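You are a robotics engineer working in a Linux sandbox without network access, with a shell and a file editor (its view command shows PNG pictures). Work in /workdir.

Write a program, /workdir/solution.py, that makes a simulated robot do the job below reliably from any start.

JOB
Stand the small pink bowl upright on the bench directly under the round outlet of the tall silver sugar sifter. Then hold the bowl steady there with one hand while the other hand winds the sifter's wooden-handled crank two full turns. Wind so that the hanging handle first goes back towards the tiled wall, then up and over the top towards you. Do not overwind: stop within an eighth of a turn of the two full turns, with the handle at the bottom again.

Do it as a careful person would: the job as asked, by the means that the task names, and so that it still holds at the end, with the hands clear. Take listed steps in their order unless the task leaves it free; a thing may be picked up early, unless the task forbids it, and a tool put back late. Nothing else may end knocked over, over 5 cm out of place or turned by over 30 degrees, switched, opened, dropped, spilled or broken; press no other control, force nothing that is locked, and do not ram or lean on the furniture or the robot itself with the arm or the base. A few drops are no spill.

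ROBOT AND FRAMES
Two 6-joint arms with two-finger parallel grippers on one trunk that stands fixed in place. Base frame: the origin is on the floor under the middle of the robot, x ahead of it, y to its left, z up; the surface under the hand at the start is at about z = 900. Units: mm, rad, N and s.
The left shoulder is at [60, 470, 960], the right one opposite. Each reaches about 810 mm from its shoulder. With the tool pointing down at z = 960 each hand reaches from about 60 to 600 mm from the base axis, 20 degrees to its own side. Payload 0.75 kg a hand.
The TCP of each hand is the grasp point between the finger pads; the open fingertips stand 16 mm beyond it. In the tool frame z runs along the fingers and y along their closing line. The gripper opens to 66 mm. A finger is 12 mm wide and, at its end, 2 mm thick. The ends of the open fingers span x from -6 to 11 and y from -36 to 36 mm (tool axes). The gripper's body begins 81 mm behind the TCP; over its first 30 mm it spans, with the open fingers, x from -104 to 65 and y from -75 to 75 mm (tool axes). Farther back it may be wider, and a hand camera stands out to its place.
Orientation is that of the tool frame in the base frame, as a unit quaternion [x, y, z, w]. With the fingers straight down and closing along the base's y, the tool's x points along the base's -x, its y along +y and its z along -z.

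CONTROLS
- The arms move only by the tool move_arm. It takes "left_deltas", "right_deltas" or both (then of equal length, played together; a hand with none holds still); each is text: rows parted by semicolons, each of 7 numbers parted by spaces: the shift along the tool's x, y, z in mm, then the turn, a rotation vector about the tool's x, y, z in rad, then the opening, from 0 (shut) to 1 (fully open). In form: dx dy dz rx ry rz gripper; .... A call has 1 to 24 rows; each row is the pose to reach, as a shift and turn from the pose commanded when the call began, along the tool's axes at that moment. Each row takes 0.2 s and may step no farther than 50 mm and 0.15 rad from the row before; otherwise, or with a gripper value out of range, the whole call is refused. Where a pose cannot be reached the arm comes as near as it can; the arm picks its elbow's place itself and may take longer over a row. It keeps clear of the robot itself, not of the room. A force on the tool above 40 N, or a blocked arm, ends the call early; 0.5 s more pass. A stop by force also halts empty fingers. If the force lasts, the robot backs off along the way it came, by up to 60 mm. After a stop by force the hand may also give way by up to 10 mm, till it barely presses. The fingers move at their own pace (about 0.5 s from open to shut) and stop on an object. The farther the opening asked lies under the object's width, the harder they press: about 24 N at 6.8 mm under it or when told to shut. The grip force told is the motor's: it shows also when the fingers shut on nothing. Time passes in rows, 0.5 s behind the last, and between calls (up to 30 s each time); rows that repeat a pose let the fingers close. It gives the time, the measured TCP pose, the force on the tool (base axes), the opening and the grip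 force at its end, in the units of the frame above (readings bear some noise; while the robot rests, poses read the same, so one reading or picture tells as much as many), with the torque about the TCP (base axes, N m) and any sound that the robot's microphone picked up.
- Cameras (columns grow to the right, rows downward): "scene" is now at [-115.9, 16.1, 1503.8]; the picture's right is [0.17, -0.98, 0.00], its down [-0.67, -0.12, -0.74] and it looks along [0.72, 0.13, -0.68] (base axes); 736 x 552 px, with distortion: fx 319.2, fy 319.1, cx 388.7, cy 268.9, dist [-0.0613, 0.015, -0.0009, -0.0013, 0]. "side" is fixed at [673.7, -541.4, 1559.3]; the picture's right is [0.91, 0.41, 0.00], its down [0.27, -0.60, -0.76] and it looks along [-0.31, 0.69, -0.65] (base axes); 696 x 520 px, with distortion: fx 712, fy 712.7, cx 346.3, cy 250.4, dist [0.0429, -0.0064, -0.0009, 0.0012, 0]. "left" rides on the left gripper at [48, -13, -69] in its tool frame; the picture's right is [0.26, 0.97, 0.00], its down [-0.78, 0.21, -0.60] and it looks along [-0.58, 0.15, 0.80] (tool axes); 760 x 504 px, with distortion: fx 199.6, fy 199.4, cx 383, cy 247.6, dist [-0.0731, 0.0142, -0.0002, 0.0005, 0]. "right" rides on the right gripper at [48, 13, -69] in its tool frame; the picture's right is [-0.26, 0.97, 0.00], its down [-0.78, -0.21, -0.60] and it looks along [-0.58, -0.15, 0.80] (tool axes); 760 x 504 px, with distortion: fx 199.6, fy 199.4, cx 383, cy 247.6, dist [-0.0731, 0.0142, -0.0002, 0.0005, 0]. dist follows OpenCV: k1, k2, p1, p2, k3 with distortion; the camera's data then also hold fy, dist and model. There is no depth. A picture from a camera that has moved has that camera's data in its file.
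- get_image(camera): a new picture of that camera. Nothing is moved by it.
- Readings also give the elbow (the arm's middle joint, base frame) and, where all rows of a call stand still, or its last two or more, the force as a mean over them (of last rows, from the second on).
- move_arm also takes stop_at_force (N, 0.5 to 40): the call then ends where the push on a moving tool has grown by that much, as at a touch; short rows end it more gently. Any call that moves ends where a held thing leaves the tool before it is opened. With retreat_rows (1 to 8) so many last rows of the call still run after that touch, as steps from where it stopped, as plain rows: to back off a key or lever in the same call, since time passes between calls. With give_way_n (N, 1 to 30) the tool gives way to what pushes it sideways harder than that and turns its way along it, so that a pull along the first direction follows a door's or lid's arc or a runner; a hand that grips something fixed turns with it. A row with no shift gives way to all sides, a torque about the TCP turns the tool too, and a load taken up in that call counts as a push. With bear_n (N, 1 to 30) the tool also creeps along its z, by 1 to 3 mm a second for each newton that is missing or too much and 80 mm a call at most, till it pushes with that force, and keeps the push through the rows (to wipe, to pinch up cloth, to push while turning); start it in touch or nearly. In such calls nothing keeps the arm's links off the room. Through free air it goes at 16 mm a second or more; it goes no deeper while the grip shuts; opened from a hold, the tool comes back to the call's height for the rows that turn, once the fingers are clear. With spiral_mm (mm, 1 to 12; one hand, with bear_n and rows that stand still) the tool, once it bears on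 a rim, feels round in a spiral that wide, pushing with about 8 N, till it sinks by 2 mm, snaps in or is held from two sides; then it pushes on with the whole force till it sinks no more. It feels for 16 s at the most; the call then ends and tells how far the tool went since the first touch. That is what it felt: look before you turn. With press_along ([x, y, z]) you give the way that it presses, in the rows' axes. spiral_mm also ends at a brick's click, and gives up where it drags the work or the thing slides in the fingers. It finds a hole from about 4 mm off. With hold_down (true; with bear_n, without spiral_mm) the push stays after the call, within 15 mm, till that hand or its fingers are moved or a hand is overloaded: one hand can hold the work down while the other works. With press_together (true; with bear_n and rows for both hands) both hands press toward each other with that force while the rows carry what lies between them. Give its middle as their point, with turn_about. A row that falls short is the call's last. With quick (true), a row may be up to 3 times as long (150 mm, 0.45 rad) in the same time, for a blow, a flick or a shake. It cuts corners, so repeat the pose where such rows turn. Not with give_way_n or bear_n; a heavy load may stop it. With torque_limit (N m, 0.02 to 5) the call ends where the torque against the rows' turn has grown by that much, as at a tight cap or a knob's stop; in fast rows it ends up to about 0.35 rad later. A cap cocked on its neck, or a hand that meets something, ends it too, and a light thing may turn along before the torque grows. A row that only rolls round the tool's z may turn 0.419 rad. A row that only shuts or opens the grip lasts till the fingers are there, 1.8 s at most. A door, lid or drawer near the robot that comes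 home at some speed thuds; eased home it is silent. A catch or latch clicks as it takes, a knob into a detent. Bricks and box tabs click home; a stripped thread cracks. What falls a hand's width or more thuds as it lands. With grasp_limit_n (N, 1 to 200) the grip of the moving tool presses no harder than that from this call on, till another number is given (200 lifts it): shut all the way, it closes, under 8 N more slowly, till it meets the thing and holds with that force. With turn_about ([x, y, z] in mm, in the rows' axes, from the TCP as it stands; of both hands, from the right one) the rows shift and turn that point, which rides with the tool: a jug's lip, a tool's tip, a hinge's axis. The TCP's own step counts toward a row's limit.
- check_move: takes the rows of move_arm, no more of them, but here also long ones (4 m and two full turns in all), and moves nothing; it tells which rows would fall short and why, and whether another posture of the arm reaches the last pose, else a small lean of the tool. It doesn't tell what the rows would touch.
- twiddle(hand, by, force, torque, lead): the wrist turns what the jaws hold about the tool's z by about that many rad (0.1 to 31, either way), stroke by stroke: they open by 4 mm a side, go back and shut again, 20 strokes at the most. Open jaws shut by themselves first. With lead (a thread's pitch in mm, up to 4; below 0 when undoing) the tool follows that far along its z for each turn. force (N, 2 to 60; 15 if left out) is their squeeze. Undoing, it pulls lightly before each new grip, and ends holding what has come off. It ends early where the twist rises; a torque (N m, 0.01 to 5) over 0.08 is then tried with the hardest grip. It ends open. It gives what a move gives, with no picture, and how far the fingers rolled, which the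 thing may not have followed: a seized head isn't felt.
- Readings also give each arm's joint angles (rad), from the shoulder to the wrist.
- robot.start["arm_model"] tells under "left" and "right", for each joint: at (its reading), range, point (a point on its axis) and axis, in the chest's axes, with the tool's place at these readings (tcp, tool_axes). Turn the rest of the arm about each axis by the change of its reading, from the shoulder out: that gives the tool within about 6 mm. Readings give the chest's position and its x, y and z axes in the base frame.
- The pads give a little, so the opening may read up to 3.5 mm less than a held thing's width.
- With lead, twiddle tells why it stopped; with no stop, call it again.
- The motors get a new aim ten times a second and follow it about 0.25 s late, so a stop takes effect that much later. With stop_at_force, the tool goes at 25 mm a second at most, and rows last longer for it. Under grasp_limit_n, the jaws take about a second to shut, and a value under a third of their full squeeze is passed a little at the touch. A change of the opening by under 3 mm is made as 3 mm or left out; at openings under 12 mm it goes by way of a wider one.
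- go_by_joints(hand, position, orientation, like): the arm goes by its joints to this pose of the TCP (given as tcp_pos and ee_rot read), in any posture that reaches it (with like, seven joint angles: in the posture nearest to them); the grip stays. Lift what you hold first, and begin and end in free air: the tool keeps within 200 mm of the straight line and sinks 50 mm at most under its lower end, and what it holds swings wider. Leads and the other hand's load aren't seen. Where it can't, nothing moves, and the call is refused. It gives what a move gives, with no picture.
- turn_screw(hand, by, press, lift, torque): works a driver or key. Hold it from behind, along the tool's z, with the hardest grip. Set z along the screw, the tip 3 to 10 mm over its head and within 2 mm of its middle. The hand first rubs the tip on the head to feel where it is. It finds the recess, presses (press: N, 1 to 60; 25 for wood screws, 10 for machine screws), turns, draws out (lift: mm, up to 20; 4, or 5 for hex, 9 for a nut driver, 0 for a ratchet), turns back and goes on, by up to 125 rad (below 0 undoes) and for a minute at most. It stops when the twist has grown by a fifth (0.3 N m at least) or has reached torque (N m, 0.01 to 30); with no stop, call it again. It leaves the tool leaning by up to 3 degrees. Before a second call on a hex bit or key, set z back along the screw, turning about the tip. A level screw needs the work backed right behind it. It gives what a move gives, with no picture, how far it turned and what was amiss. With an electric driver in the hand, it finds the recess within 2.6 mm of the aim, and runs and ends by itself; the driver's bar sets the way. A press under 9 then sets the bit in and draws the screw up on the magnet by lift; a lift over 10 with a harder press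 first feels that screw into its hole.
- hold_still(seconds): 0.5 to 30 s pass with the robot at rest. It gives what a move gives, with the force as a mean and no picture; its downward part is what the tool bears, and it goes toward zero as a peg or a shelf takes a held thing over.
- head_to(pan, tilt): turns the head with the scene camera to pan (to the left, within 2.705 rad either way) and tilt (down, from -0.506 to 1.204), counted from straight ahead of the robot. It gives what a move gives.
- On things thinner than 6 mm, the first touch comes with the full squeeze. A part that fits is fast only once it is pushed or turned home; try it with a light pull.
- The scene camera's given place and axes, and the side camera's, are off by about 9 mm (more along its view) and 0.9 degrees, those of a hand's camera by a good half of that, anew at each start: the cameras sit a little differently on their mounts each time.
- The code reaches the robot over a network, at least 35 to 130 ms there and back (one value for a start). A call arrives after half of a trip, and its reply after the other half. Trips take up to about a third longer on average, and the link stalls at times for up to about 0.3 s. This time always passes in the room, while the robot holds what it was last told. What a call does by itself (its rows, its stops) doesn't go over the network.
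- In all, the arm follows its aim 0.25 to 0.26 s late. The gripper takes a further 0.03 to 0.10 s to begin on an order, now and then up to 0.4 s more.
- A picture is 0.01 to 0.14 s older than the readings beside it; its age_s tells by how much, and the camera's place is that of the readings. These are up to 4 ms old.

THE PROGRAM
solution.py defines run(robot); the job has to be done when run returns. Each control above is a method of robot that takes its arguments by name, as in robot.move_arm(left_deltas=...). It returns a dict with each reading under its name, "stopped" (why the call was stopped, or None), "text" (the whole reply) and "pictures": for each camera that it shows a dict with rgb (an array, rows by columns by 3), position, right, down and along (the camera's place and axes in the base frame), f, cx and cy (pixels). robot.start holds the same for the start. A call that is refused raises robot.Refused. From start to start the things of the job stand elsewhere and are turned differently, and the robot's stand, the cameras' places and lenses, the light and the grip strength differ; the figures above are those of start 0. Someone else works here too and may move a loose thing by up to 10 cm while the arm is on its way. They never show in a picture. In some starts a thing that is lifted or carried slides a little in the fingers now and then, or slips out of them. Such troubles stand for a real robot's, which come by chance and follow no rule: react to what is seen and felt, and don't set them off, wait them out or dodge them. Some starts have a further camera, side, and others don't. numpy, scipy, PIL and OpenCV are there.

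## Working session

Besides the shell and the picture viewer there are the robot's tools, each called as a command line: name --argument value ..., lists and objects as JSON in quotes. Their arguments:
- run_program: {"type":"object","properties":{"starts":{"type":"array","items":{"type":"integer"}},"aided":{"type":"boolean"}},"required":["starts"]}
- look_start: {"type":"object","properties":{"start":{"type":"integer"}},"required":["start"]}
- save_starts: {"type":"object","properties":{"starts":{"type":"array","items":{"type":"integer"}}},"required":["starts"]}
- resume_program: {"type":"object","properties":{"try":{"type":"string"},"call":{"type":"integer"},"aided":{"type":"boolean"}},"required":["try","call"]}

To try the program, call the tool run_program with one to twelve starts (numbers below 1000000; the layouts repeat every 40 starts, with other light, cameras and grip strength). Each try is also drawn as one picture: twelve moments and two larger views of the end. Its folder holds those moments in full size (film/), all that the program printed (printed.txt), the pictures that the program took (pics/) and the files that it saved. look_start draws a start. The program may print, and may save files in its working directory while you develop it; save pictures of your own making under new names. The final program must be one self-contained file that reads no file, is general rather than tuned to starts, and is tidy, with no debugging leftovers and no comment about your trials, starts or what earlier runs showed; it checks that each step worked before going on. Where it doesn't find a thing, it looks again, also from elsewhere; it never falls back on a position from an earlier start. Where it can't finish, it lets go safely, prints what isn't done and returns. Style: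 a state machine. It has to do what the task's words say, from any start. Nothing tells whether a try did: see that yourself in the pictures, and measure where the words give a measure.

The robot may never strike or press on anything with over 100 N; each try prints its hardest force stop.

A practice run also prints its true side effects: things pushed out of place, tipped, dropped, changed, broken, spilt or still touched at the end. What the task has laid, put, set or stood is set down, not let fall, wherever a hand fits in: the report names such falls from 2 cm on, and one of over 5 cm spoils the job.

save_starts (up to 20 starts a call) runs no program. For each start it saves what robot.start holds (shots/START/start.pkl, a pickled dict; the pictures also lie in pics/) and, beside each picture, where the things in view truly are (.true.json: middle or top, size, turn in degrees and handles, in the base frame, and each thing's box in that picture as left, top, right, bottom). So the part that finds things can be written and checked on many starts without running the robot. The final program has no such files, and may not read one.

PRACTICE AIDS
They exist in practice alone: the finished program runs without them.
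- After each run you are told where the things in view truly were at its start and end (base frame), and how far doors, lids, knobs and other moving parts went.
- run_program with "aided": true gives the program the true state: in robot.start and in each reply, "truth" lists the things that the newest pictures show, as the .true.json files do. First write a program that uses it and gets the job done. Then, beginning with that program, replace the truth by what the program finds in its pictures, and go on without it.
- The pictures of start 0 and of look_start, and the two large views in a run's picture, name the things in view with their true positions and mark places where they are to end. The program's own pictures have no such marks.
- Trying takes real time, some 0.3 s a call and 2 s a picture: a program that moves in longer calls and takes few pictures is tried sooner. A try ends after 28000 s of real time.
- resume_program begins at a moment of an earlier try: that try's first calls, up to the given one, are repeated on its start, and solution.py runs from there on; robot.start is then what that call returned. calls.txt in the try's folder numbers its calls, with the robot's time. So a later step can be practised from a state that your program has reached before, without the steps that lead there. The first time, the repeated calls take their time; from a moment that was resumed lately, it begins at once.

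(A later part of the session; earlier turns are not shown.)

run_program --starts '[5]' --aided true

```text
start 5: the program ran to its end; ended at 100 s after 105 calls; force stops 37, the hardest at 40 N; side effects: none; picture: runs/008_start5/film.png
truly, at the start (base frame, mm): small bowl middle [491.0, 74.0, 928.0], turned -132.0 degrees; sugar sifter stand top [590.0, 20.0, 900.0], turned 180.0 degrees; sugar sifter crank middle [590.0, -65.0, 1033.0], turned to 0.0 degrees (shut 0.0, open 360.0); plum pastry middle [369.0, 210.0, 915.0]; egg wash bowl middle [390.0, -200.0, 920.0], turned 180.0 degrees; chilled pie in its tin middle [512.0, -200.0, 915.0], turned 180.0 degrees; poppy seed mill crank middle [590.0, 345.0, 1033.0], turned to 0.0 degrees (shut 0.0, open 360.0)
truly, at the end (base frame, mm): small bowl middle [607.0, 12.0, 928.0], turned -113.0 degrees; sugar sifter stand top [590.0, 20.0, 900.0], turned 180.0 degrees; sugar sifter crank middle [656.0, -65.0, 1110.0], turned to 98.8 degrees (shut 0.0, open 360.0); plum pastry middle [369.0, 210.0, 915.0]; chilled pie in its tin middle [512.0, -200.0, 915.0], turned 180.0 degrees; glazing brush middle [685.0, -210.0, 906.0], turned -90.0 degrees; poppy seed mill crank middle [590.0, 345.0, 1033.0], turned to 0.0 degrees (shut 0.0, open 360.0); egg wash bowl middle [390.0, -200.0, 920.0], turned 180.0 degrees; dough ball middle [710.0, -380.0, 919.0]; small steel bowl middle [590.0, 430.0, 930.0], turned 180.0 degrees; rolling pin middle [530.0, -500.0, 928.0], turned -90.0 degrees; dough ball middle [710.0, -500.0, 920.0]; baking tray middle [740.0, -500.0, 908.0], turned -90.0 degrees
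truly, parts that move: sugar sifter crank turns from 0 (shut) to 360 (open) degrees: 0 at the start, 0 to 98.9 on the way, 98.8 at the end; poppy seed mill crank turns from 0 (shut) to 360 (open) degrees: 0 at the start, 0 to 0 on the way, 0 at the end; nozzle drawer slides from 0 (shut) to 370 (open) mm: 0 at the start, 0 to 0 on the way, 0 at the end
ded pose is now the me
wind to 132 got 102 F 15.0 ct 3.8 rho 0.1 dy -5.2 force [13.1, 7.3, 1.0] 20.7 [ 54.8  72.8 110.   -0.5 -49.6 141.5]
   STOP call 88 stopped in row 3 (right hand): the force on the tool passed its limit at 40 N (the readings are from after the stop); the commanded pose is now the me
wind to 132 got 102 F 15.0 ct 3.8 rho 0.0 dy -5.2 force [12.6, 8.3, 2.0] 20.7 [ 54.8  72.8 110.   -0.3 -49.6 141.5]
   STOP call 89 stopped in row 3 (right hand): the force on the tool passed its limit at 40 N (the readings are from after the stop); the commanded pose is now the me
wind to 132 got 102 F 15.0 ct 3.8 rho 0.0 dy -5.2 force [12.6, 8.1, 0.4] 20.7 [ 54.8  72.8 110.   -0.3 -49.6 141.5]
   STOP call 90 stopped in row 3 (right hand): the force on the tool passed its limit at 40 N (the readings are from after the stop); the commanded pose is now the me
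wind to 132 got 102 F 15.0 ct 3.8 rho 0.0 dy -5.2 force [12.0, 7.4, 0.9] 20.7 [ 54.8  72.8 110.   -0.3 -49.4 141.5]
   STOP call 91 stopped in row 3 (right hand): the force on the tool passed its limit at 40 N (the readings are from after the stop); the commanded pose is now the me
wind to 132 got 102 F 15.0 ct 3.8 rho 0.0 dy -5.3 force [12.0, 7.1, 0.7] 20.7 [ 54.8  72.8 110.   -0.7 -49.4 141.9]
   STOP call 92 stopped in row 3 (right hand): the force on the tool passed its limit at 40 N (the readings are from after the stop); the commanded pose is now the me
wind to 132 got 102 F 15.0 ct 3.8 rho -0.3 dy -5.6 force [13.7, 10.0, 2.8] 20.7 [ 54.8  72.6 110.1  -0.5 -49.7 141.7]
pic 93 right  bowl [599.0, 17.0, 934.0] 19 crank 98.4 L [607.5  56.3 946.1] 8.8 R [ 681.1  -90.7 1116.1] 20.7
pic 94 left  bowl [599.0, 17.0, 934.0] 19 crank 98.4 L [607.5  56.3 946.1] 8.8 R [ 681.1  -90.7 1116.1] 20.7
pic 95 scene  bowl [599.0, 17.0, 934.0] 19 crank 98.4 L [607.5  56.3 946.1] 8.8 R [ 681.1  -90.7 1116.1] 20.7
   STOP call 96 stopped in row 1 (right hand): the force on the tool passed its limit at 40 N (the readings are from after the stop); the commanded pose is now the me
pic 99 right  bowl [598.0, 17.0, 934.0] 19 crank 98.8 L [607.5  56.2 946.1] 8.8 R [ 604.8 -137.8 1112.8] 55.7
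pic 101 left  bowl [601.0, 16.0, 933.0] 14 crank 98.8 L [607.9  55.8 945.2] 35.8 R [ 604.3 -138.3 1112. ] 55.7
pic 104 left  bowl [607.0, 12.0, 928.0] 0 crank 98.8 L [ 489.   108.3 1007.4] 35.8 R [ 604.3 -138.3 1112. ] 55.7
pic 105 scene  bowl [607.0, 12.0, 928.0] 0 crank 98.8 L [ 489.   108.3 1007.4] 35.8 R [ 604.3 -138.3 1112. ] 55.7
```

```bash
cd /workdir && ls && cat dev/core.py && cat dev/spy.py
```

```text
dev
pics
runs
shots
solution.py
start0
import cv2
import numpy as np
from scipy.spatial.transform import Rotation, Slerp

UP = np.array([0.0, 0.0, 1.0])
LEFT = np.array([0.0, 1.0, 0.0])
FULL_GAP = 66.0


def unit(v):
    return np.asarray(v, float) / np.linalg.norm(v)


def turn(rotvec):
    return cv2.Rodrigues(np.asarray(rotvec, float))[0]


def rotvec(matrix):
    return Rotation.from_matrix(matrix).as_rotvec()


def tool_frame(along, closing):
    """Tool axes as columns, for fingers that point `along` and shut on `closing`."""
    z = unit(along)
    y = unit(closing - z * (closing @ z))
    return np.column_stack([np.cross(y, z), y, z])


def heading(azimuth, dip=0.0):
    """Unit vector at an azimuth, dipping below the level (degrees)."""
    a, d = np.radians([azimuth, dip])
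    return np.array([np.cos(a) * np.cos(d), np.sin(a) * np.cos(d), -np.sin(d)])


class Arm:
    """One arm: kinematics, and moves that allow for its sag and friction."""

    JOINTS = [0, 1, 3, 4, 5, 6]
    # Per joint: yield (rad / N m), sag (rad / N m of weight), friction (rad, rad / N m).
    YIELD = 1 / np.array([180.0, 160.0, 220.0, 60.0, 80.0, 30.0])
    SAG = np.array([0, 2.7, 1.3, 0, 5.0, 0]) / 1000
    DRAG = np.array([2.5, 12.0, 9.5, 0, 5.0, 0]) / 1000
    LOAD_DRAG = np.array([0.85, 0.85, 0, 0, 0, 0]) / 1000

    def __init__(self, rig, side):
        self.rig, self.side = rig, side
        model, chest = rig.robot.start["arm_model"][side], np.array(rig.now["chest position"])
        self.home = np.array(model["at"])[self.JOINTS]
        self.limits = np.array(model["range"])[self.JOINTS]
        self.points = np.array(model["point"])[self.JOINTS] + chest
        self.axes = np.array([unit(model["axis"][j]) for j in self.JOINTS])
        self.tcp = np.array(model["tcp"]) + chest
        self.tool = Rotation.from_matrix(np.array(model["tool_axes"]).T).as_matrix()
        self.shoulder = self.points[1]
        upper, fore = self.points[2] - self.points[1], self.points[4] - self.points[2]
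        self.wrist_reach = np.linalg.norm(upper) + np.linalg.norm(fore)
        self.hand_length = np.linalg.norm(self.tcp - self.points[4])
        self.reach = self.wrist_reach + self.hand_length
        self.straight = self.home[2] - np.arccos(unit(upper) @ unit(fore))
        self.opening = self.gap / FULL_GAP
        self.resync()

    @property
    def position(self):
        return np.array(self.rig.now[self.side + "_tcp_pos"])

    @property
    def frame(self):
        return Rotation.from_quat(self.rig.now[self.side + "_ee_rot"]).as_matrix()

    @property
    def angles(self):
        return np.array(self.rig.now[self.side + "_joint angles"])[self.JOINTS]

    @property
    def gap(self):
        return self.rig.now[self.side + "_finger_gap"]

    def resync(self):
        """Take the measured pose as the commanded one, as the robot does after a stop."""
        self.sent = (self.position, self.frame)
        self.goal = self.angles
        self.way = np.zeros(6)
        self.trim = np.zeros(3)

    def anchor(self):
        """In free air: command the present pose outright, so that the command is known."""
        pose = self.aim(self.goal, np.zeros(3))
        try:
            self.rig.call("go_by_joints", hand=self.side, position=pose[0].tolist(),
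                          orientation=Rotation.from_matrix(pose[1]).as_quat().tolist(),
                          like=list(self.rig.now[self.side + "_joint angles"]))
            self.sent = pose
        except self.rig.robot.Refused:
            pass

    def forward(self, q):
        """TCP, tool axes, Jacobian and joint places at the angles q."""
        r, t, points, axes = np.eye(3), np.zeros(3), [], []
        for point, axis, angle in zip(self.points, self.axes, q - self.home):
            points.append(r @ point + t)
            axes.append(r @ axis)
            step = turn(axes[-1] * angle)
            r, t = step @ r, step @ (t - points[-1]) + points[-1]
        tcp, points, axes = r @ self.tcp + t, np.array(points), np.array(axes)
        return tcp, r @ self.tool, np.vstack([np.cross(axes, tcp - points).T, axes.T]), points

    def solve(self, position, frame, seed):
        """Elbow-up angles near `seed` for a pose, and by how many mm they miss it."""
        q, weight = np.array(seed, float), np.array([1, 1, 1, 200, 200, 200.0])
        low, high = self.limits[:, 0] + 0.03, self.limits[:, 1] - 0.03
        low[2] = self.straight + 0.04
        for _ in range(50):
            tcp, axes, jacobian, _ = self.forward(q)
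            miss = weight * np.r_[position - tcp, rotvec(frame @ axes.T)]
            jacobian = jacobian * weight[:, None]
            step = np.linalg.solve(jacobian.T @ jacobian + 25 * np.eye(6), jacobian.T @ miss)
            q = np.clip(q + step * min(1.0, 0.3 / (abs(step).max() + 1e-9)), low, high)
            if np.linalg.norm(miss) < 0.05:
                break
        return q, np.linalg.norm(miss)

    def aim(self, q, push):
        """The pose to command so that the arm comes to rest at q, pushing with `push` (N)."""
        tcp, _, jacobian, points = self.forward(q)
        weight = np.zeros(6)
        for last, kg, place in ((1, 0.8, (points[1] + points[2]) / 2),
                                (2, 1.1, (points[2] + points[4]) / 2),
                                (4, 1.1, 0.6 * points[4] + 0.4 * tcp)):
            torque = (np.cross(place - points, UP * kg * 9.81e-3) * jacobian[3:].T).sum(1)
            weight[:last + 1] += torque[:last + 1]
        work = jacobian[:3].T @ push / 1000
        drag = self.DRAG + self.LOAD_DRAG * abs(weight + work)
        return self.forward(q + self.SAG * weight + self.YIELD * work + self.way * drag)[:2]

    def row(self, pose):
        position, frame = self.sent
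        values = [*(frame.T @ (pose[0] - position)), *rotvec(frame.T @ pose[1]), self.opening]
        return " ".join("%.4f" % v for v in values)

    def send(self, poses, **options):
        """Command these poses, one a row. False if the robot stopped on the way."""
        rows, last = [], self.sent
        for pose in poses:
            shift, spin = pose[0] - last[0], rotvec(last[1].T @ pose[1])
            parts = int(max(np.linalg.norm(shift) / 48, np.linalg.norm(spin) / 0.145)) + 1
            rows += [(last[0] + shift * k / parts, last[1] @ turn(spin * k / parts))
                     for k in range(1, parts + 1)]
            last = pose
        for first in range(0, len(rows), 24):
            batch = rows[first:first + 24]
            text = "; ".join(self.row(pose) for pose in batch)
            reply = self.rig.call("move_arm", **{self.side + "_deltas": text}, **options)
            self.sent = batch[-1]
            if reply["stopped"]:
                self.resync()
                return False
        return True

    def follow(self, path, pushes=None, **options):
        """Go through a list of joint angles."""
        poses = []
        for k, q in enumerate(path):
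            self.way = np.where(abs(q - self.goal) > 5e-4, np.sign(q - self.goal), self.way)
            self.goal = q
            poses.append(self.aim(q, np.zeros(3) if pushes is None else pushes[k]))
        return self.send(poses, **options)

    def swing(self, q):
        """Go to the angles q by turning every joint evenly."""
        travel = np.linalg.norm(self.forward(q)[0] - self.forward(self.goal)[0])
        steps = int(max(abs(q - self.goal).max() / 0.11, travel / 30)) + 1
        self.trim = np.zeros(3)
        return self.follow(list(np.linspace(self.goal, q, steps + 1)[1:]))

    def plan(self, poses):
        path, q = [], self.goal
        for position, frame in poses:
            q, _ = self.solve(position, frame, q)
            path.append(q)
        return path

    def line(self, position, frame, stride=20.0, **options):
        """Move the TCP straight to a pose."""
        start, axes = self.forward(self.goal)[:2]
        shift, spin = position + self.trim - start, rotvec(axes.T @ frame)
        steps = int(max(np.linalg.norm(shift) / stride, np.linalg.norm(spin) / 0.1)) + 1
        poses = [(start + shift * k / steps, axes @ turn(spin * k / steps))
                 for k in range(1, steps + 1)]
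        return self.follow(self.plan(poses), **options)

    def settle(self, position, frame, within=2.0, stride=20.0):
        """Move straight to a pose and correct until the readings agree with it."""
        for _ in range(4):
            if not self.line(position, frame, stride):
                return False
            miss = position - self.position
            if np.linalg.norm(miss) < within:
                break
            self.trim = np.clip(self.trim + 0.8 * miss, -15, 15)
        return np.linalg.norm(miss) < 3 * within + 4

    def grip(self, gap, force=None):
        """Open or shut the fingers where the hand is."""
        self.opening = gap / FULL_GAP
        options = {} if force is None else {"grasp_limit_n": force}
        return self.send([self.sent] * 2, **options)


class Rig:
    """The robot with its newest readings."""

    def __init__(self, robot):
        self.robot, self.now = robot, robot.start
        self.left, self.right = Arm(self, "left"), Arm(self, "right")

    def call(self, name, **arguments):
        reply = getattr(self.robot, name)(**arguments)
        self.now = {**self.now, **reply}
        return reply


import pickle as _pk
np.set_printoptions(precision=1, suppress=True, linewidth=200)
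class Spy:
    """development only: records every reply"""
    def __init__(s, robot):
        s.r=robot; s.start=robot.start; s.Refused=robot.Refused; s.log=[('start',{}, {k:v for k,v in robot.start.items() if k!='pictures'})]
    def __getattr__(s, name):
        def f(**k):
            r=getattr(s.r,name)(**k); d={a:b for a,b in r.items() if a!='pictures'}
            d['cams']={c:{a:b for a,b in p.items() if a!='rgb'} for c,p in r.get('pictures',{}).items()}
            s.log.append((name,k,d))
            if r.get('stopped'): print('   STOP call',len(s.log)-1,r['stopped'][:150])
            return r
        return f
    def save(s): _pk.dump(s.log,open('log.pkl','wb'))
def things(r):
    return {a['name']:a for a in r.get('truth',[])}
```

```bash
cd /workdir && cat dev/e4.py && cat runs/008_start5/printed.txt | head -120
```

```text
def rim_pose(bowl, az, dip, flare=6):
    side=heading(az+90); a=heading(az,dip)
    closing=-(side*np.cos(np.radians(flare))-UP*np.sin(np.radians(flare)))
    along=a-closing*(a@closing)
    return bowl+side*38.5+UP*43, tool_frame(along,closing)
def crank_frame(arm,p,k,dip):
    d=p-arm.shoulder; e=np.arctan2(d[2],d[0])-np.radians(dip); c=np.sqrt(1-k*k)
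    z=np.array([c*np.cos(e),k,c*np.sin(e)])
    return tool_frame(z,np.cross(z,LEFT))
def run(robot):
    spy=Spy(robot)
    try: job(Rig(spy))
    finally: spy.save()
def job(rig):
    L,R=rig.left,rig.right; T={}
    def pic(c,tag=''):
        T.update(things(rig.call('get_image',camera=c))); b=T.get('small bowl',{})
        print('pic',len(rig.robot.log)-1,c,tag,'bowl',b.get('centre'),b.get('tilt'),'crank',T.get('sugar sifter crank',{}).get('now'),'L',L.position,L.gap,'R',R.position,R.gap)
    T.update(things(rig.now)); S=np.array(T['sugar sifter stand']['top'])
    L.anchor(); R.anchor(); p=np.array([330,290,1120.]); fr=rim_pose(p,-20,55)[1]
    q,m=L.solve(p,fr,[0.6,-0.3,1.9,-0.4,0.8,-2.6]); print(q*100,m); L.swing(q); print(L.position-p, L.angles*100)
    p=np.array([440,-290,1110.]); q,m=R.solve(p,crank_frame(R,p,0.5,20),[0.5,0,2,0,-0.5,1.57]); print(q*100,m); R.swing(q); print(R.position-p,R.angles*100)
    rig.call('head_to',pan=0.08,tilt=0.65); pic('scene'); pic('left'); pic('right')
    B=np.array(T['small bowl']['centre'])-UP*28
    def az_of(P): d=P-L.shoulder; return np.degrees(np.arctan2(d[1],d[0]))+16
    dip=46
    L.opening=44/66
    p,fr=rim_pose(B,az_of(B),dip)
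    L.settle(p+UP*90-heading(az_of(B))*40,fr,4); pic('left','above'); pic('scene')
    B=np.array(T['small bowl']['centre'])-UP*28; p,fr=rim_pose(B,az_of(B),dip)
    L.settle(p+UP*45,fr); pic('left','above2')
    L.settle(p,fr,stride=10); pic('left','at'); pic('side')
    L.grip(0,20); pic('left','gripped'); pic('side')
    L.line(p+UP*12,fr,6); pic('left','lifted')
    d=unit(S-B); M=S-d*min(70,np.linalg.norm(S-B))
    p,fr=rim_pose(M,az_of(S),dip); L.settle(p+UP*10,fr,3,12); pic('left','mid'); pic('side')
    p,fr=rim_pose(S,az_of(S),dip); L.settle(p+UP*6,fr,2,10); pic('left','over'); pic('side')
    L.line(p-UP*3,fr,4); pic('left','down'); pic('side'); pic('scene'); pic('right')
    C=S+[0,-106,200]; far=C+85*unit((C-R.shoulder)*[1,0,1]); k=unit(far-R.shoulder)[1]
    def at(a): a=np.radians(a); return C+85*np.array([np.sin(a),0,-np.cos(a)])
    def pose(a): return at(a),crank_frame(R,at(a),k,10*max(0,np.cos(np.radians(a))))
    p,fr=pose(0)
    R.settle(p-fr[:,2]*120+UP*25,fr,4); pic('right','far')
    R.settle(p-fr[:,2]*55,fr); pic('right','near')
    R.settle(p,fr,stride=10); pic('right','at'); R.grip(0,20); pic('right','gripped')
    C=R.position+UP*85; th=0; F=4.0
    for it in range(40):
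        to=min(th+30,720); aa=np.linspace(th,to,4)[1:]
        tang=[np.array([np.cos(a),0,np.sin(a)]) for a in np.radians(aa)]
        R.goal=R.solve(*pose(th),R.goal)[0]
        R.follow(R.plan([pose(a) for a in aa]),[F*t for t in tang])
        d=R.position-C; a=np.degrees(np.arctan2(d[0],-d[2])); th+=(a-th+180)%360-180
        J=R.forward(R.goal)[2][:3]; ct=((J.T@tang[-1])**2*R.YIELD).sum()/1000
        F=np.clip(F+0.5*np.radians(to-th)*85/(ct+0.5),0,15); rho=np.hypot(d[0],d[2])-85; C=C+0.4*rho*unit(d*[1,0,1])
        print('wind to %.0f got %.0f F %.1f ct %.1f rho %.1f dy %.1f'%(to,th,F,ct,rho,d[1]),'force',rig.now['right_force'],R.gap,R.angles*100)
        if it%2==1 and it<14: pic('right')
        if th>714: break
    pic('right'); pic('left'); pic('scene')
    p,fr=R.position,R.frame; R.goal=R.angles; R.way*=0; R.line(p,fr); R.grip(56); R.line(p-fr[:,2]*90,fr); pic('right')
    p,fr=L.position,L.frame; L.grip(36); pic('left'); L.line(p+UP*5-fr[:,2]*45,fr,8); L.line(p+UP*45-heading(az_of(S))*130,fr); pic('left'); pic('scene')
[  63.9  -49.4  196.4   -9.6  105.6 -279.8] 0.0005937552245384384
[0.2 0.9 0.4] [  63.4  -49.6  196.5   -9.1  105.4 -280.1]
[ 36.9 -30.2 243.1 -27.9 -60.  179.2] 0.042367089407452305
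[-0.9 -0.9  0.1] [ 36.7 -30.7 243.3 -28.4 -59.3 179.8]
pic 7 scene  bowl [491.0, 74.0, 928.0] 0 crank 0.0 L [ 330.3  291.2 1119.9] 66.0 R [ 438.6 -291.3 1109.8] 66.0
pic 8 left  bowl [491.0, 74.0, 928.0] 0 crank 0.0 L [ 330.3  291.2 1119.9] 66.0 R [ 438.6 -291.3 1109.8] 66.0
pic 9 right  bowl [491.0, 74.0, 928.0] 0 crank 0.0 L [ 330.3  291.2 1119.9] 66.0 R [ 438.6 -291.3 1109.8] 66.0
pic 11 left above bowl [491.0, 74.0, 928.0] 0 crank 0.0 L [ 471.4  127.  1033.3] 44.0 R [ 438.6 -291.3 1109.8] 66.0
pic 12 scene  bowl [491.0, 74.0, 928.0] 0 crank 0.0 L [ 471.4  127.  1033.3] 44.0 R [ 438.6 -291.3 1109.8] 66.0
pic 14 left above2 bowl [491.0, 74.0, 928.0] 0 crank 0.0 L [507.7 107.7 989.2] 44.0 R [ 438.6 -291.3 1109.8] 66.0
pic 19 left at bowl [487.0, 74.0, 930.0] 7 crank 0.0 L [507.1 107.4 941.6] 44.1 R [ 438.6 -291.3 1109.8] 66.0
pic 20 side  bowl [487.0, 74.0, 931.0] 7 crank 0.0 L [507.1 107.4 941.6] 44.1 R [ 438.6 -291.3 1109.8] 66.0
pic 22 left gripped bowl [488.0, 78.0, 932.0] 12 crank 0.0 L [507.5 107.7 941.3] 13.7 R [ 438.5 -291.5 1109.8] 66.0
pic 23 side  bowl [488.0, 78.0, 932.0] 12 crank 0.0 L [507.5 107.7 941.3] 13.7 R [ 438.5 -291.5 1109.8] 66.0
pic 25 left lifted bowl [497.0, 73.0, 935.0] 21 crank 0.0 L [509.3 110.6 947.6] 9.0 R [ 438.5 -291.5 1109.8] 66.0
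pic 28 left mid bowl [534.0, 51.0, 936.0] 16 crank 0.0 L [545.   88.7 952.7] 9.4 R [ 438.5 -291.5 1109.8] 66.0
pic 29 side  bowl [534.0, 51.0, 936.0] 16 crank 0.0 L [545.   88.7 952.7] 9.4 R [ 438.5 -291.5 1109.8] 66.0
pic 31 left over bowl [594.0, 17.0, 933.0] 16 crank 0.0 L [604.5  54.7 949.6] 9.3 R [ 438.4 -291.5 1109.8] 66.0
pic 32 side  bowl [594.0, 17.0, 933.0] 16 crank 0.0 L [604.5  54.7 949.6] 9.3 R [ 438.4 -291.5 1109.8] 66.0
pic 34 left down bowl [597.0, 17.0, 934.0] 18 crank 0.0 L [607.5  56.  946.6] 9.0 R [ 438.4 -291.5 1109.8] 66.0
pic 35 side  bowl [597.0, 17.0, 934.0] 18 crank 0.0 L [607.5  56.  946.6] 9.0 R [ 438.4 -291.5 1109.8] 66.0
pic 36 scene  bowl [597.0, 17.0, 934.0] 18 crank 0.0 L [607.5  56.  946.6] 9.0 R [ 438.4 -291.5 1109.8] 66.0
pic 37 right  bowl [597.0, 17.0, 934.0] 18 crank 0.0 L [607.5  56.  946.6] 9.0 R [ 438.4 -291.5 1109.8] 66.0
pic 39 right far bowl [598.0, 18.0, 934.0] 18 crank 0.0 L [607.7  56.5 945.8] 8.9 R [ 487.8 -148.3 1046.8] 66.0
pic 41 right near bowl [598.0, 18.0, 934.0] 19 crank 0.0 L [607.7  56.7 945.7] 8.9 R [ 543.  -115.9 1018.7] 66.0
pic 43 right at bowl [598.0, 18.0, 934.0] 19 crank 0.0 L [607.8  56.7 945.7] 8.9 R [ 589.5  -85.  1016.1] 66.0
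pic 45 right gripped bowl [598.0, 18.0, 934.0] 19 crank 0.0 L [607.8  56.7 945.6] 8.9 R [ 590.1  -85.1 1016.5] 23.6
wind to 30 got 29 F 4.2 ct 1.9 rho 2.4 dy -0.2 force [-21.7, -12.1, -3.5] 22.5 [ 60.9  62.3 142.1  14.1 -44.2 145.7]
wind to 59 got 55 F 5.1 ct 3.6 rho 5.5 dy -0.9 force [-20.4, -10.4, -9.3] 20.8 [ 57.4  69.8 125.7   7.3 -42.8 145.7]
pic 48 right  bowl [598.0, 18.0, 934.0] 19 crank 51.4 L [607.7  56.7 945.6] 8.9 R [ 664.4  -86.  1048.3] 20.8
wind to 85 got 75 F 6.4 ct 4.7 rho 5.8 dy -1.8 force [-9.8, -5.3, -8.7] 20.4 [ 55.3  73.8 114.7   0.  -45.4 145.7]
wind to 105 got 93 F 8.1 ct 4.9 rho 4.6 dy -3.1 force [24.0, 12.4, -22.1] 20.4 [ 54.8  73.8 109.4  -1.  -45.9 144. ]
pic 51 right  bowl [598.0, 17.0, 934.0] 19 crank 90.0 L [607.8  56.7 945.6] 8.9 R [ 684.1  -88.2 1103.2] 20.4
   STOP call 52 stopped in row 3 (right hand): the force on the tool passed its limit at 40 N (the readings are from after the stop); the commanded pose is now the me
wind to 123 got 96 F 12.3 ct 4.3 rho 3.3 dy -2.9 force [-3.1, -0.9, -2.1] 20.2 [ 54.8  73.8 108.6  -0.7 -46.4 143.3]
   STOP call 53 stopped in row 4 (right hand): the force on the tool passed its limit at 40 N (the readings are from after the stop); the commanded pose is now the me
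wind to 126 got 98 F 15.0 ct 4.2 rho 2.5 dy -3.0 force [5.9, 3.4, 1.3] 20.2 [ 54.8  73.8 108.   -1.4 -46.8 143.8]
pic 54 right  bowl [598.0, 18.0, 934.0] 19 crank 95.5 L [607.8  56.7 945.8] 8.9 R [ 684.4  -88.1 1111.5] 20.2
   STOP call 55 stopped in row 3 (right hand): the force on the tool passed its limit at 40 N (the readings are from after the stop); the commanded pose is now the me
wind to 128 got 98 F 15.0 ct 4.0 rho 1.1 dy -3.3 force [10.8, 6.7, 1.0] 20.2 [ 54.8  73.7 108.4  -0.7 -46.8 143.3]
   STOP call 56 stopped in row 3 (right hand): the force on the tool passed its limit at 40 N (the readings are from after the stop); the commanded pose is now the me
wind to 128 got 98 F 15.0 ct 4.0 rho 0.6 dy -3.1 force [2.7, 3.1, 0.0] 20.2 [ 54.8  73.7 108.4  -1.2 -46.9 143.5]
pic 57 right  bowl [599.0, 17.0, 934.0] 19 crank 95.4 L [607.6  56.5 946. ] 8.8 R [ 683.9  -88.2 1111.7] 20.2
   STOP call 58 stopped in row 3 (right hand): the force on the tool passed its limit at 40 N (the readings are from after the stop); the commanded pose is now the me
wind to 128 got 98 F 15.0 ct 4.0 rho 0.0 dy -3.4 force [0.5, 0.9, -1.1] 20.3 [ 54.8  73.7 108.7  -1.4 -47.6 143.6]
   STOP call 59 stopped in row 3 (right hand): the force on the tool passed its limit at 40 N (the readings are from after the stop); the commanded pose is now the me
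wind to 128 got 99 F 15.0 ct 4.0 rho -0.0 dy -3.4 force [4.2, 3.8, -0.6] 20.3 [ 54.8  73.7 108.7  -0.9 -48.  142.8]
pic 60 right  bowl [599.0, 17.0, 934.0] 19 crank 95.6 L [607.6  56.4 946. ] 8.8 R [ 683.5  -88.5 1112. ] 20.3
   STOP call 61 stopped in row 3 (right hand): the force on the tool passed its limit at 40 N (the readings are from after the stop); the commanded pose is now the me
wind to 129 got 99 F 15.0 ct 4.0 rho -0.1 dy -3.5 force [12.9, 7.7, 1.5] 20.3 [ 54.6  73.7 108.9  -1.6 -48.2 143.5]
   STOP call 62 stopped in row 3 (right hand): the force on the tool passed its limit at 40 N (the readings are from after the stop); the commanded pose is now the me
wind to 129 got 99 F 15.0 ct 4.0 rho -0.0 dy -3.5 force [14.5, 9.6, 1.0] 20.3 [ 54.6  73.7 108.9  -1.9 -48.2 143.8]
pic 63 right  bowl [599.0, 17.0, 934.0] 19 crank 95.7 L [607.6  56.4 946. ] 8.8 R [ 683.4  -88.6 1112.2] 20.3
   STOP call 64 stopped in row 3 (right hand): the force on the tool passed its limit at 40 N (the readings are from after the stop); the commanded pose is now the me
wind to 129 got 98 F 15.0 ct 4.0 rho -1.3 dy -4.2 force [-4.6, -3.4, -0.3] 20.6 [ 54.6  73.3 109.6  -1.9 -48.7 143.8]
   STOP call 65 stopped in row 3 (right hand): the force on the tool passed its limit at 40 N (the readings are from after the stop); the commanded pose is now the me
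wind to 128 got 99 F 15.0 ct 4.0 rho -0.7 dy -4.2 force [14.4, 9.0, 1.4] 20.6 [ 54.6  73.3 109.6  -2.1 -48.7 143.8]
pic 66 right  bowl [599.0, 17.0, 934.0] 19 crank 95.7 L [607.6  56.5 946. ] 8.8 R [ 682.3  -89.3 1111.7] 20.6
   STOP call 67 stopped in row 3 (right hand): the force on the tool passed its limit at 40 N (the readings are from after the stop); the commanded pose is now the me
wind to 129 got 101 F 15.0 ct 4.0 rho 0.5 dy -4.1 force [24.5, 16.5, 4.5] 20.5 [ 54.6  73.3 108.7  -1.9 -48.7 143.5]
   STOP call 68 stopped in row 3 (right hand): the force on the tool passed its limit at 40 N (the readings are from after the stop); the commanded pose is now the me
wind to 131 got 101 F 15.0 ct 3.8 rho 0.1 dy -4.3 force [10.8, 6.2, 1.0] 20.4 [ 54.6  73.1 109.1  -2.1 -48.7 143.6]
   STOP call 69 stopped in row 3 (right hand): the force on the tool passed its limit at 40 N (the readings are from after the stop); the commanded pose is now the me
wind to 131 got 101 F 15.0 ct 3.8 rho 0.1 dy -4.3 force [11.3, 7.2, -0.2] 20.4 [ 54.6  73.1 109.1  -1.6 -48.7 143.1]
   STOP call 70 stopped in row 3 (right hand): the force on the tool passed its limit at 40 N (the readings are from after the stop); the commanded pose is now the me
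wind to 131 got 101 F 15.0 ct 3.8 rho 0.1 dy -4.3 force [10.9, 7.6, 0.1] 20.4 [ 54.6  73.1 109.1  -1.7 -48.7 143.1]
   STOP call 71 stopped in row 3 (right hand): the force on the tool passed its limit at 40 N (the readings are from after the stop); the commanded pose is now the me
wind to 131 got 101 F 15.0 ct 3.8 rho 0.0 dy -4.3 force [10.9, 6.1, 1.0] 20.4 [ 54.6  73.1 109.1  -1.7 -48.7 143.1]
   STOP call 72 stopped in row 3 (right hand): the force on the tool passed its limit at 40 N (the readings are from after the stop); the commanded pose is now the me
wind to 131 got 102 F 15.0 ct 3.8 rho -0.2 dy -4.5 force [12.8, 7.3, 2.1] 20.5 [ 54.6  73.  109.3  -1.7 -48.9 143.1]
   STOP call 73 stopped in row 3 (right hand): the force on the tool passed its limit at 40 N (the readings are from after the stop); the commanded pose is now the me
wind to 132 got 101 F 15.0 ct 3.8 rho -0.1 dy -4.4 force [12.4, 7.6, 0.9] 20.5 [ 54.6  73.  109.3  -1.7 -48.9 143.1]
   STOP call 74 stopped in row 3 (right hand): the force on the tool passed its limit at 40 N (the readings are from after the stop); the commanded pose is now the me
wind to 131 got 102 F 15.0 ct 3.8 rho 0.1 dy -4.6 force [12.1, 8.5, 1.7] 20.5 [ 54.6  73.  109.1  -1.7 -48.7 142.9]
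   STOP call 75 stopped in row 3 (right hand): the force on the tool passed its limit at 40 N (the readings are from after the stop); the commanded pose is now the me
wind to 132 got 102 F 15.0 ct 3.8 rho -0.1 dy -4.8 force [10.5, 7.4, 2.0] 20.5 [ 54.6  73.  109.3  -1.4 -49.  142.6]
   STOP call 76 stopped in row 3 (right hand): the force on the tool passed its limit at 40 N (the readings are from after the stop); the commanded pose is now the me
wind to 132 got 102 F 15.0 ct 3.8 rho -0.1 dy -4.8 force [12.4, 8.9, 0.5] 20.5 [ 54.8  73.  109.3  -1.  -49.  142.4]
   STOP call 77 stopped in row 3 (right hand): the force on the tool passed its limit at 40 N (the readings are from after the stop); the commanded pose is now the me
wind to 132 got 102 F 15.0 ct 3.8 rho -0.7 dy -5.1 force [9.6, 5.7, 1.4] 20.7 [ 54.8  72.8 109.8  -0.7 -49.4 142.1]
   STOP call 78 stopped in row 3 (right hand): the force on the tool passed its limit at 40 N (the readings are from after the stop); the commanded pose is now the me
wind to 132 got 102 F 15.0 ct 3.8 rho -0.3 dy -5.1 force [14.3, 8.3, 1.5] 20.6 [ 54.6  72.8 109.8  -1.2 -49.4 142.4]
   STOP call 79 stopped in row 3 (right hand): the force on the tool passed its limit at 40 N (the readings are from after the stop); the commanded pose is now the me
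wind to 132 got 102 F 15.0 ct 3.8 rho -0.2 dy -5.0 force [12.8, 9.2, 1.5] 20.6 [ 54.8  72.8 109.8  -0.7 -49.2 142.1]
   STOP call 80 stopped in row 3 (right hand): the force on the tool passed its limit at 40 N (the readings are from after the stop); the commanded pose is now the me
wind to 132 got 102 F 15.0 ct 3.8 rho -0.1 dy -5.0 force [11.9, 8.0, 0.8] 20.6 [ 54.8  72.8 109.8  -0.5 -49.2 141.9]
   STOP call 81 stopped in row 3 (right hand): the force on the tool passed its limit at 40 N (the readings are from after the stop); the commanded pose is now the me
wind to 132 got 102 F 15.0 ct 3.8 rho -0.1 dy -5.1 force [11.6, 6.6, 1.2] 20.6 [ 54.6  72.8 109.8  -1.2 -49.2 142.4]
   STOP call 82 stopped in row 3 (right hand): the force on the tool passed its limit at 40 N (the readings are from after the stop); the commanded pose is now the me
wind to 132 got 102 F 15.0 ct 3.8 rho -0.2 dy -5.3 force [13.1, 7.5, 1.6] 20.7 [ 54.6  72.8 110.   -1.2 -49.7 142.4]
   STOP call 83 stopped in row 3 (right hand): the force on the tool passed its limit at 40 N (the readings are from after the stop); the commanded pose is now the me
wind to 132 got 102 F 15.0 ct 3.8 rho -0.2 dy -5.3 force [14.5, 8.7, 2.3] 20.7 [ 54.6  72.8 110.   -1.2 -49.7 142.4]
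   STOP call 84 stopped in row 3 (right hand): the force on the tool passed its limit at 40 N (the readings are from after the stop); the commanded pose is now the me
wind to 132 got 102 F 15.0 ct 3.8 rho -0.1 dy -5.3 force [13.8, 8.3, 2.0] 20.7 [ 54.8  72.8 110.   -0.7 -49.6 141.9]
   STOP call 85 stopped in row 3 (right hand): the force on the tool passed its limit at 40 N (the readings are from after the stop); the commanded pose is now the me
wind to 132 got 102 F 15.0 ct 3.8 rho -0.0 dy -5.3 force [13.7, 8.4, 1.5] 20.7 [ 54.8  72.8 110.   -0.9 -49.7 142.1]
   STOP call 86 stopped in row 3 (right hand): the force on the tool passed its limit at 40 N (the readings are from after the stop); the commanded pose is now the me
wind to 132 got 102 F 15.0 ct 3.8 rho -0.0 dy -5.2 force [12.9, 8.6, 0.5] 20.7 [ 54.8  72.8 110.   -0.5 -49.6 141.7]
   STOP call 87 stopped in row 3 (right hand): the force on the tool passed its limit at 40 N (the readings are from after the stop); the commanded pose is now the me
wind to 132 got 102 F 15.0 ct 3.8 rho 0.1 dy -5.2 force [13.1, 7.3, 1.0] 20.7 [ 54.8  72.8 110.   -0.5 -49.6 141.5]
   STOP call 88 stopped in row 3 (right hand): the force on the tool passed its limit at 40 N (the readings are from after the stop); the commanded pose is now the me
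wind to 132 got 102 F 15.0 ct 3.8 rho 0.0 dy -5.2 force [12.6, 8.3, 2.0] 20.7 [ 54.8  72.8 110.   -0.3 -49.6 141.5]
   STOP call 89 stopped in row 3 (right hand): the force on the tool passed its limit at 40 N (the readings are from after the stop); the commanded pose is now the me
wind to 132 got 102 F 15.0 ct 3.8 rho 0.0 dy -5.2 force [12.6, 8.1, 0.4] 20.7 [ 54.8  72.8 110.   -0.3 -49.6 141.5]
   STOP call 90 stopped in row 3 (right hand): the force on the tool passed its limit at 40 N (the readings are from after the stop); the commanded pose is now the me
wind to 132 got 102 F 15.0 ct 3.8 rho 0.0 dy -5.2 force [12.0, 7.4, 0.9] 20.7 [ 54.8  72.8 110.   -0.3 -49.4 141.5]
   STOP call 91 stopped in row 3 (right hand): the force on the tool passed its limit at 40 N (the readings are from after the stop); the commanded pose is now the me
wind to 132 got 102 F 15.0 ct 3.8 rho 0.0 dy -5.3 force [12.0, 7.1, 0.7] 20.7 [ 54.8  72.8 110.   -0.7 -49.4 141.9]
   STOP call 92 stopped in row 3 (right hand): the force on the tool passed its limit at 40 N (the readings are from after the stop); the commanded pose is now the me
wind to 132 got 102 F 15.0 ct 3.8 rho -0.3 dy -5.6 force [13.7, 10.0, 2.8] 20.7 [ 54.8  72.6 110.1  -0.5 -49.7 141.7]
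pic 93 right  bowl [599.0, 17.0, 934.0] 19 crank 98.4 L [607.5  56.3 946.1] 8.8 R [ 681.1  -90.7 1116.1] 20.7
pic 94 left  bowl [599.0, 17.0, 934.0] 19 crank 98.4 L [607.5  56.3 946.1] 8.8 R [ 681.1  -90.7 1116.1] 20.7
pic 95 scene  bowl [599.0, 17.0, 934.0] 19 crank 98.4 L [607.5  56.3 946.1] 8.8 R [ 681.1  -90.7 1116.1] 20.7
   STOP call 96 stopped in row 1 (right hand): the force on the tool passed its limit at 40 N (the readings are from after the stop); the commanded pose is now the me
pic 99 right  bowl [598.0, 17.0, 934.0] 19 crank 98.8 L [607.5  56.2 946.1] 8.8 R [ 604.8 -137.8 1112.8] 55.7
pic 101 left  bowl [601.0, 16.0, 933.0] 14 crank 98.8 L [607.9  55.8 945.2] 35.8 R [ 604.3 -138.3 1112. ] 55.7
pic 104 left  bowl [607.0, 12.0, 928.0] 0 crank 98.8 L [ 489.   108.3 1007.4] 35.8 R [ 604.3 -138.3 1112. ] 55.7
pic 105 scene  bowl [607.0, 12.0, 928.0] 0 crank 98.8 L [ 489.   108.3 1007.4] 35.8 R [ 604.3 -138.3 1112. ] 55.7
```

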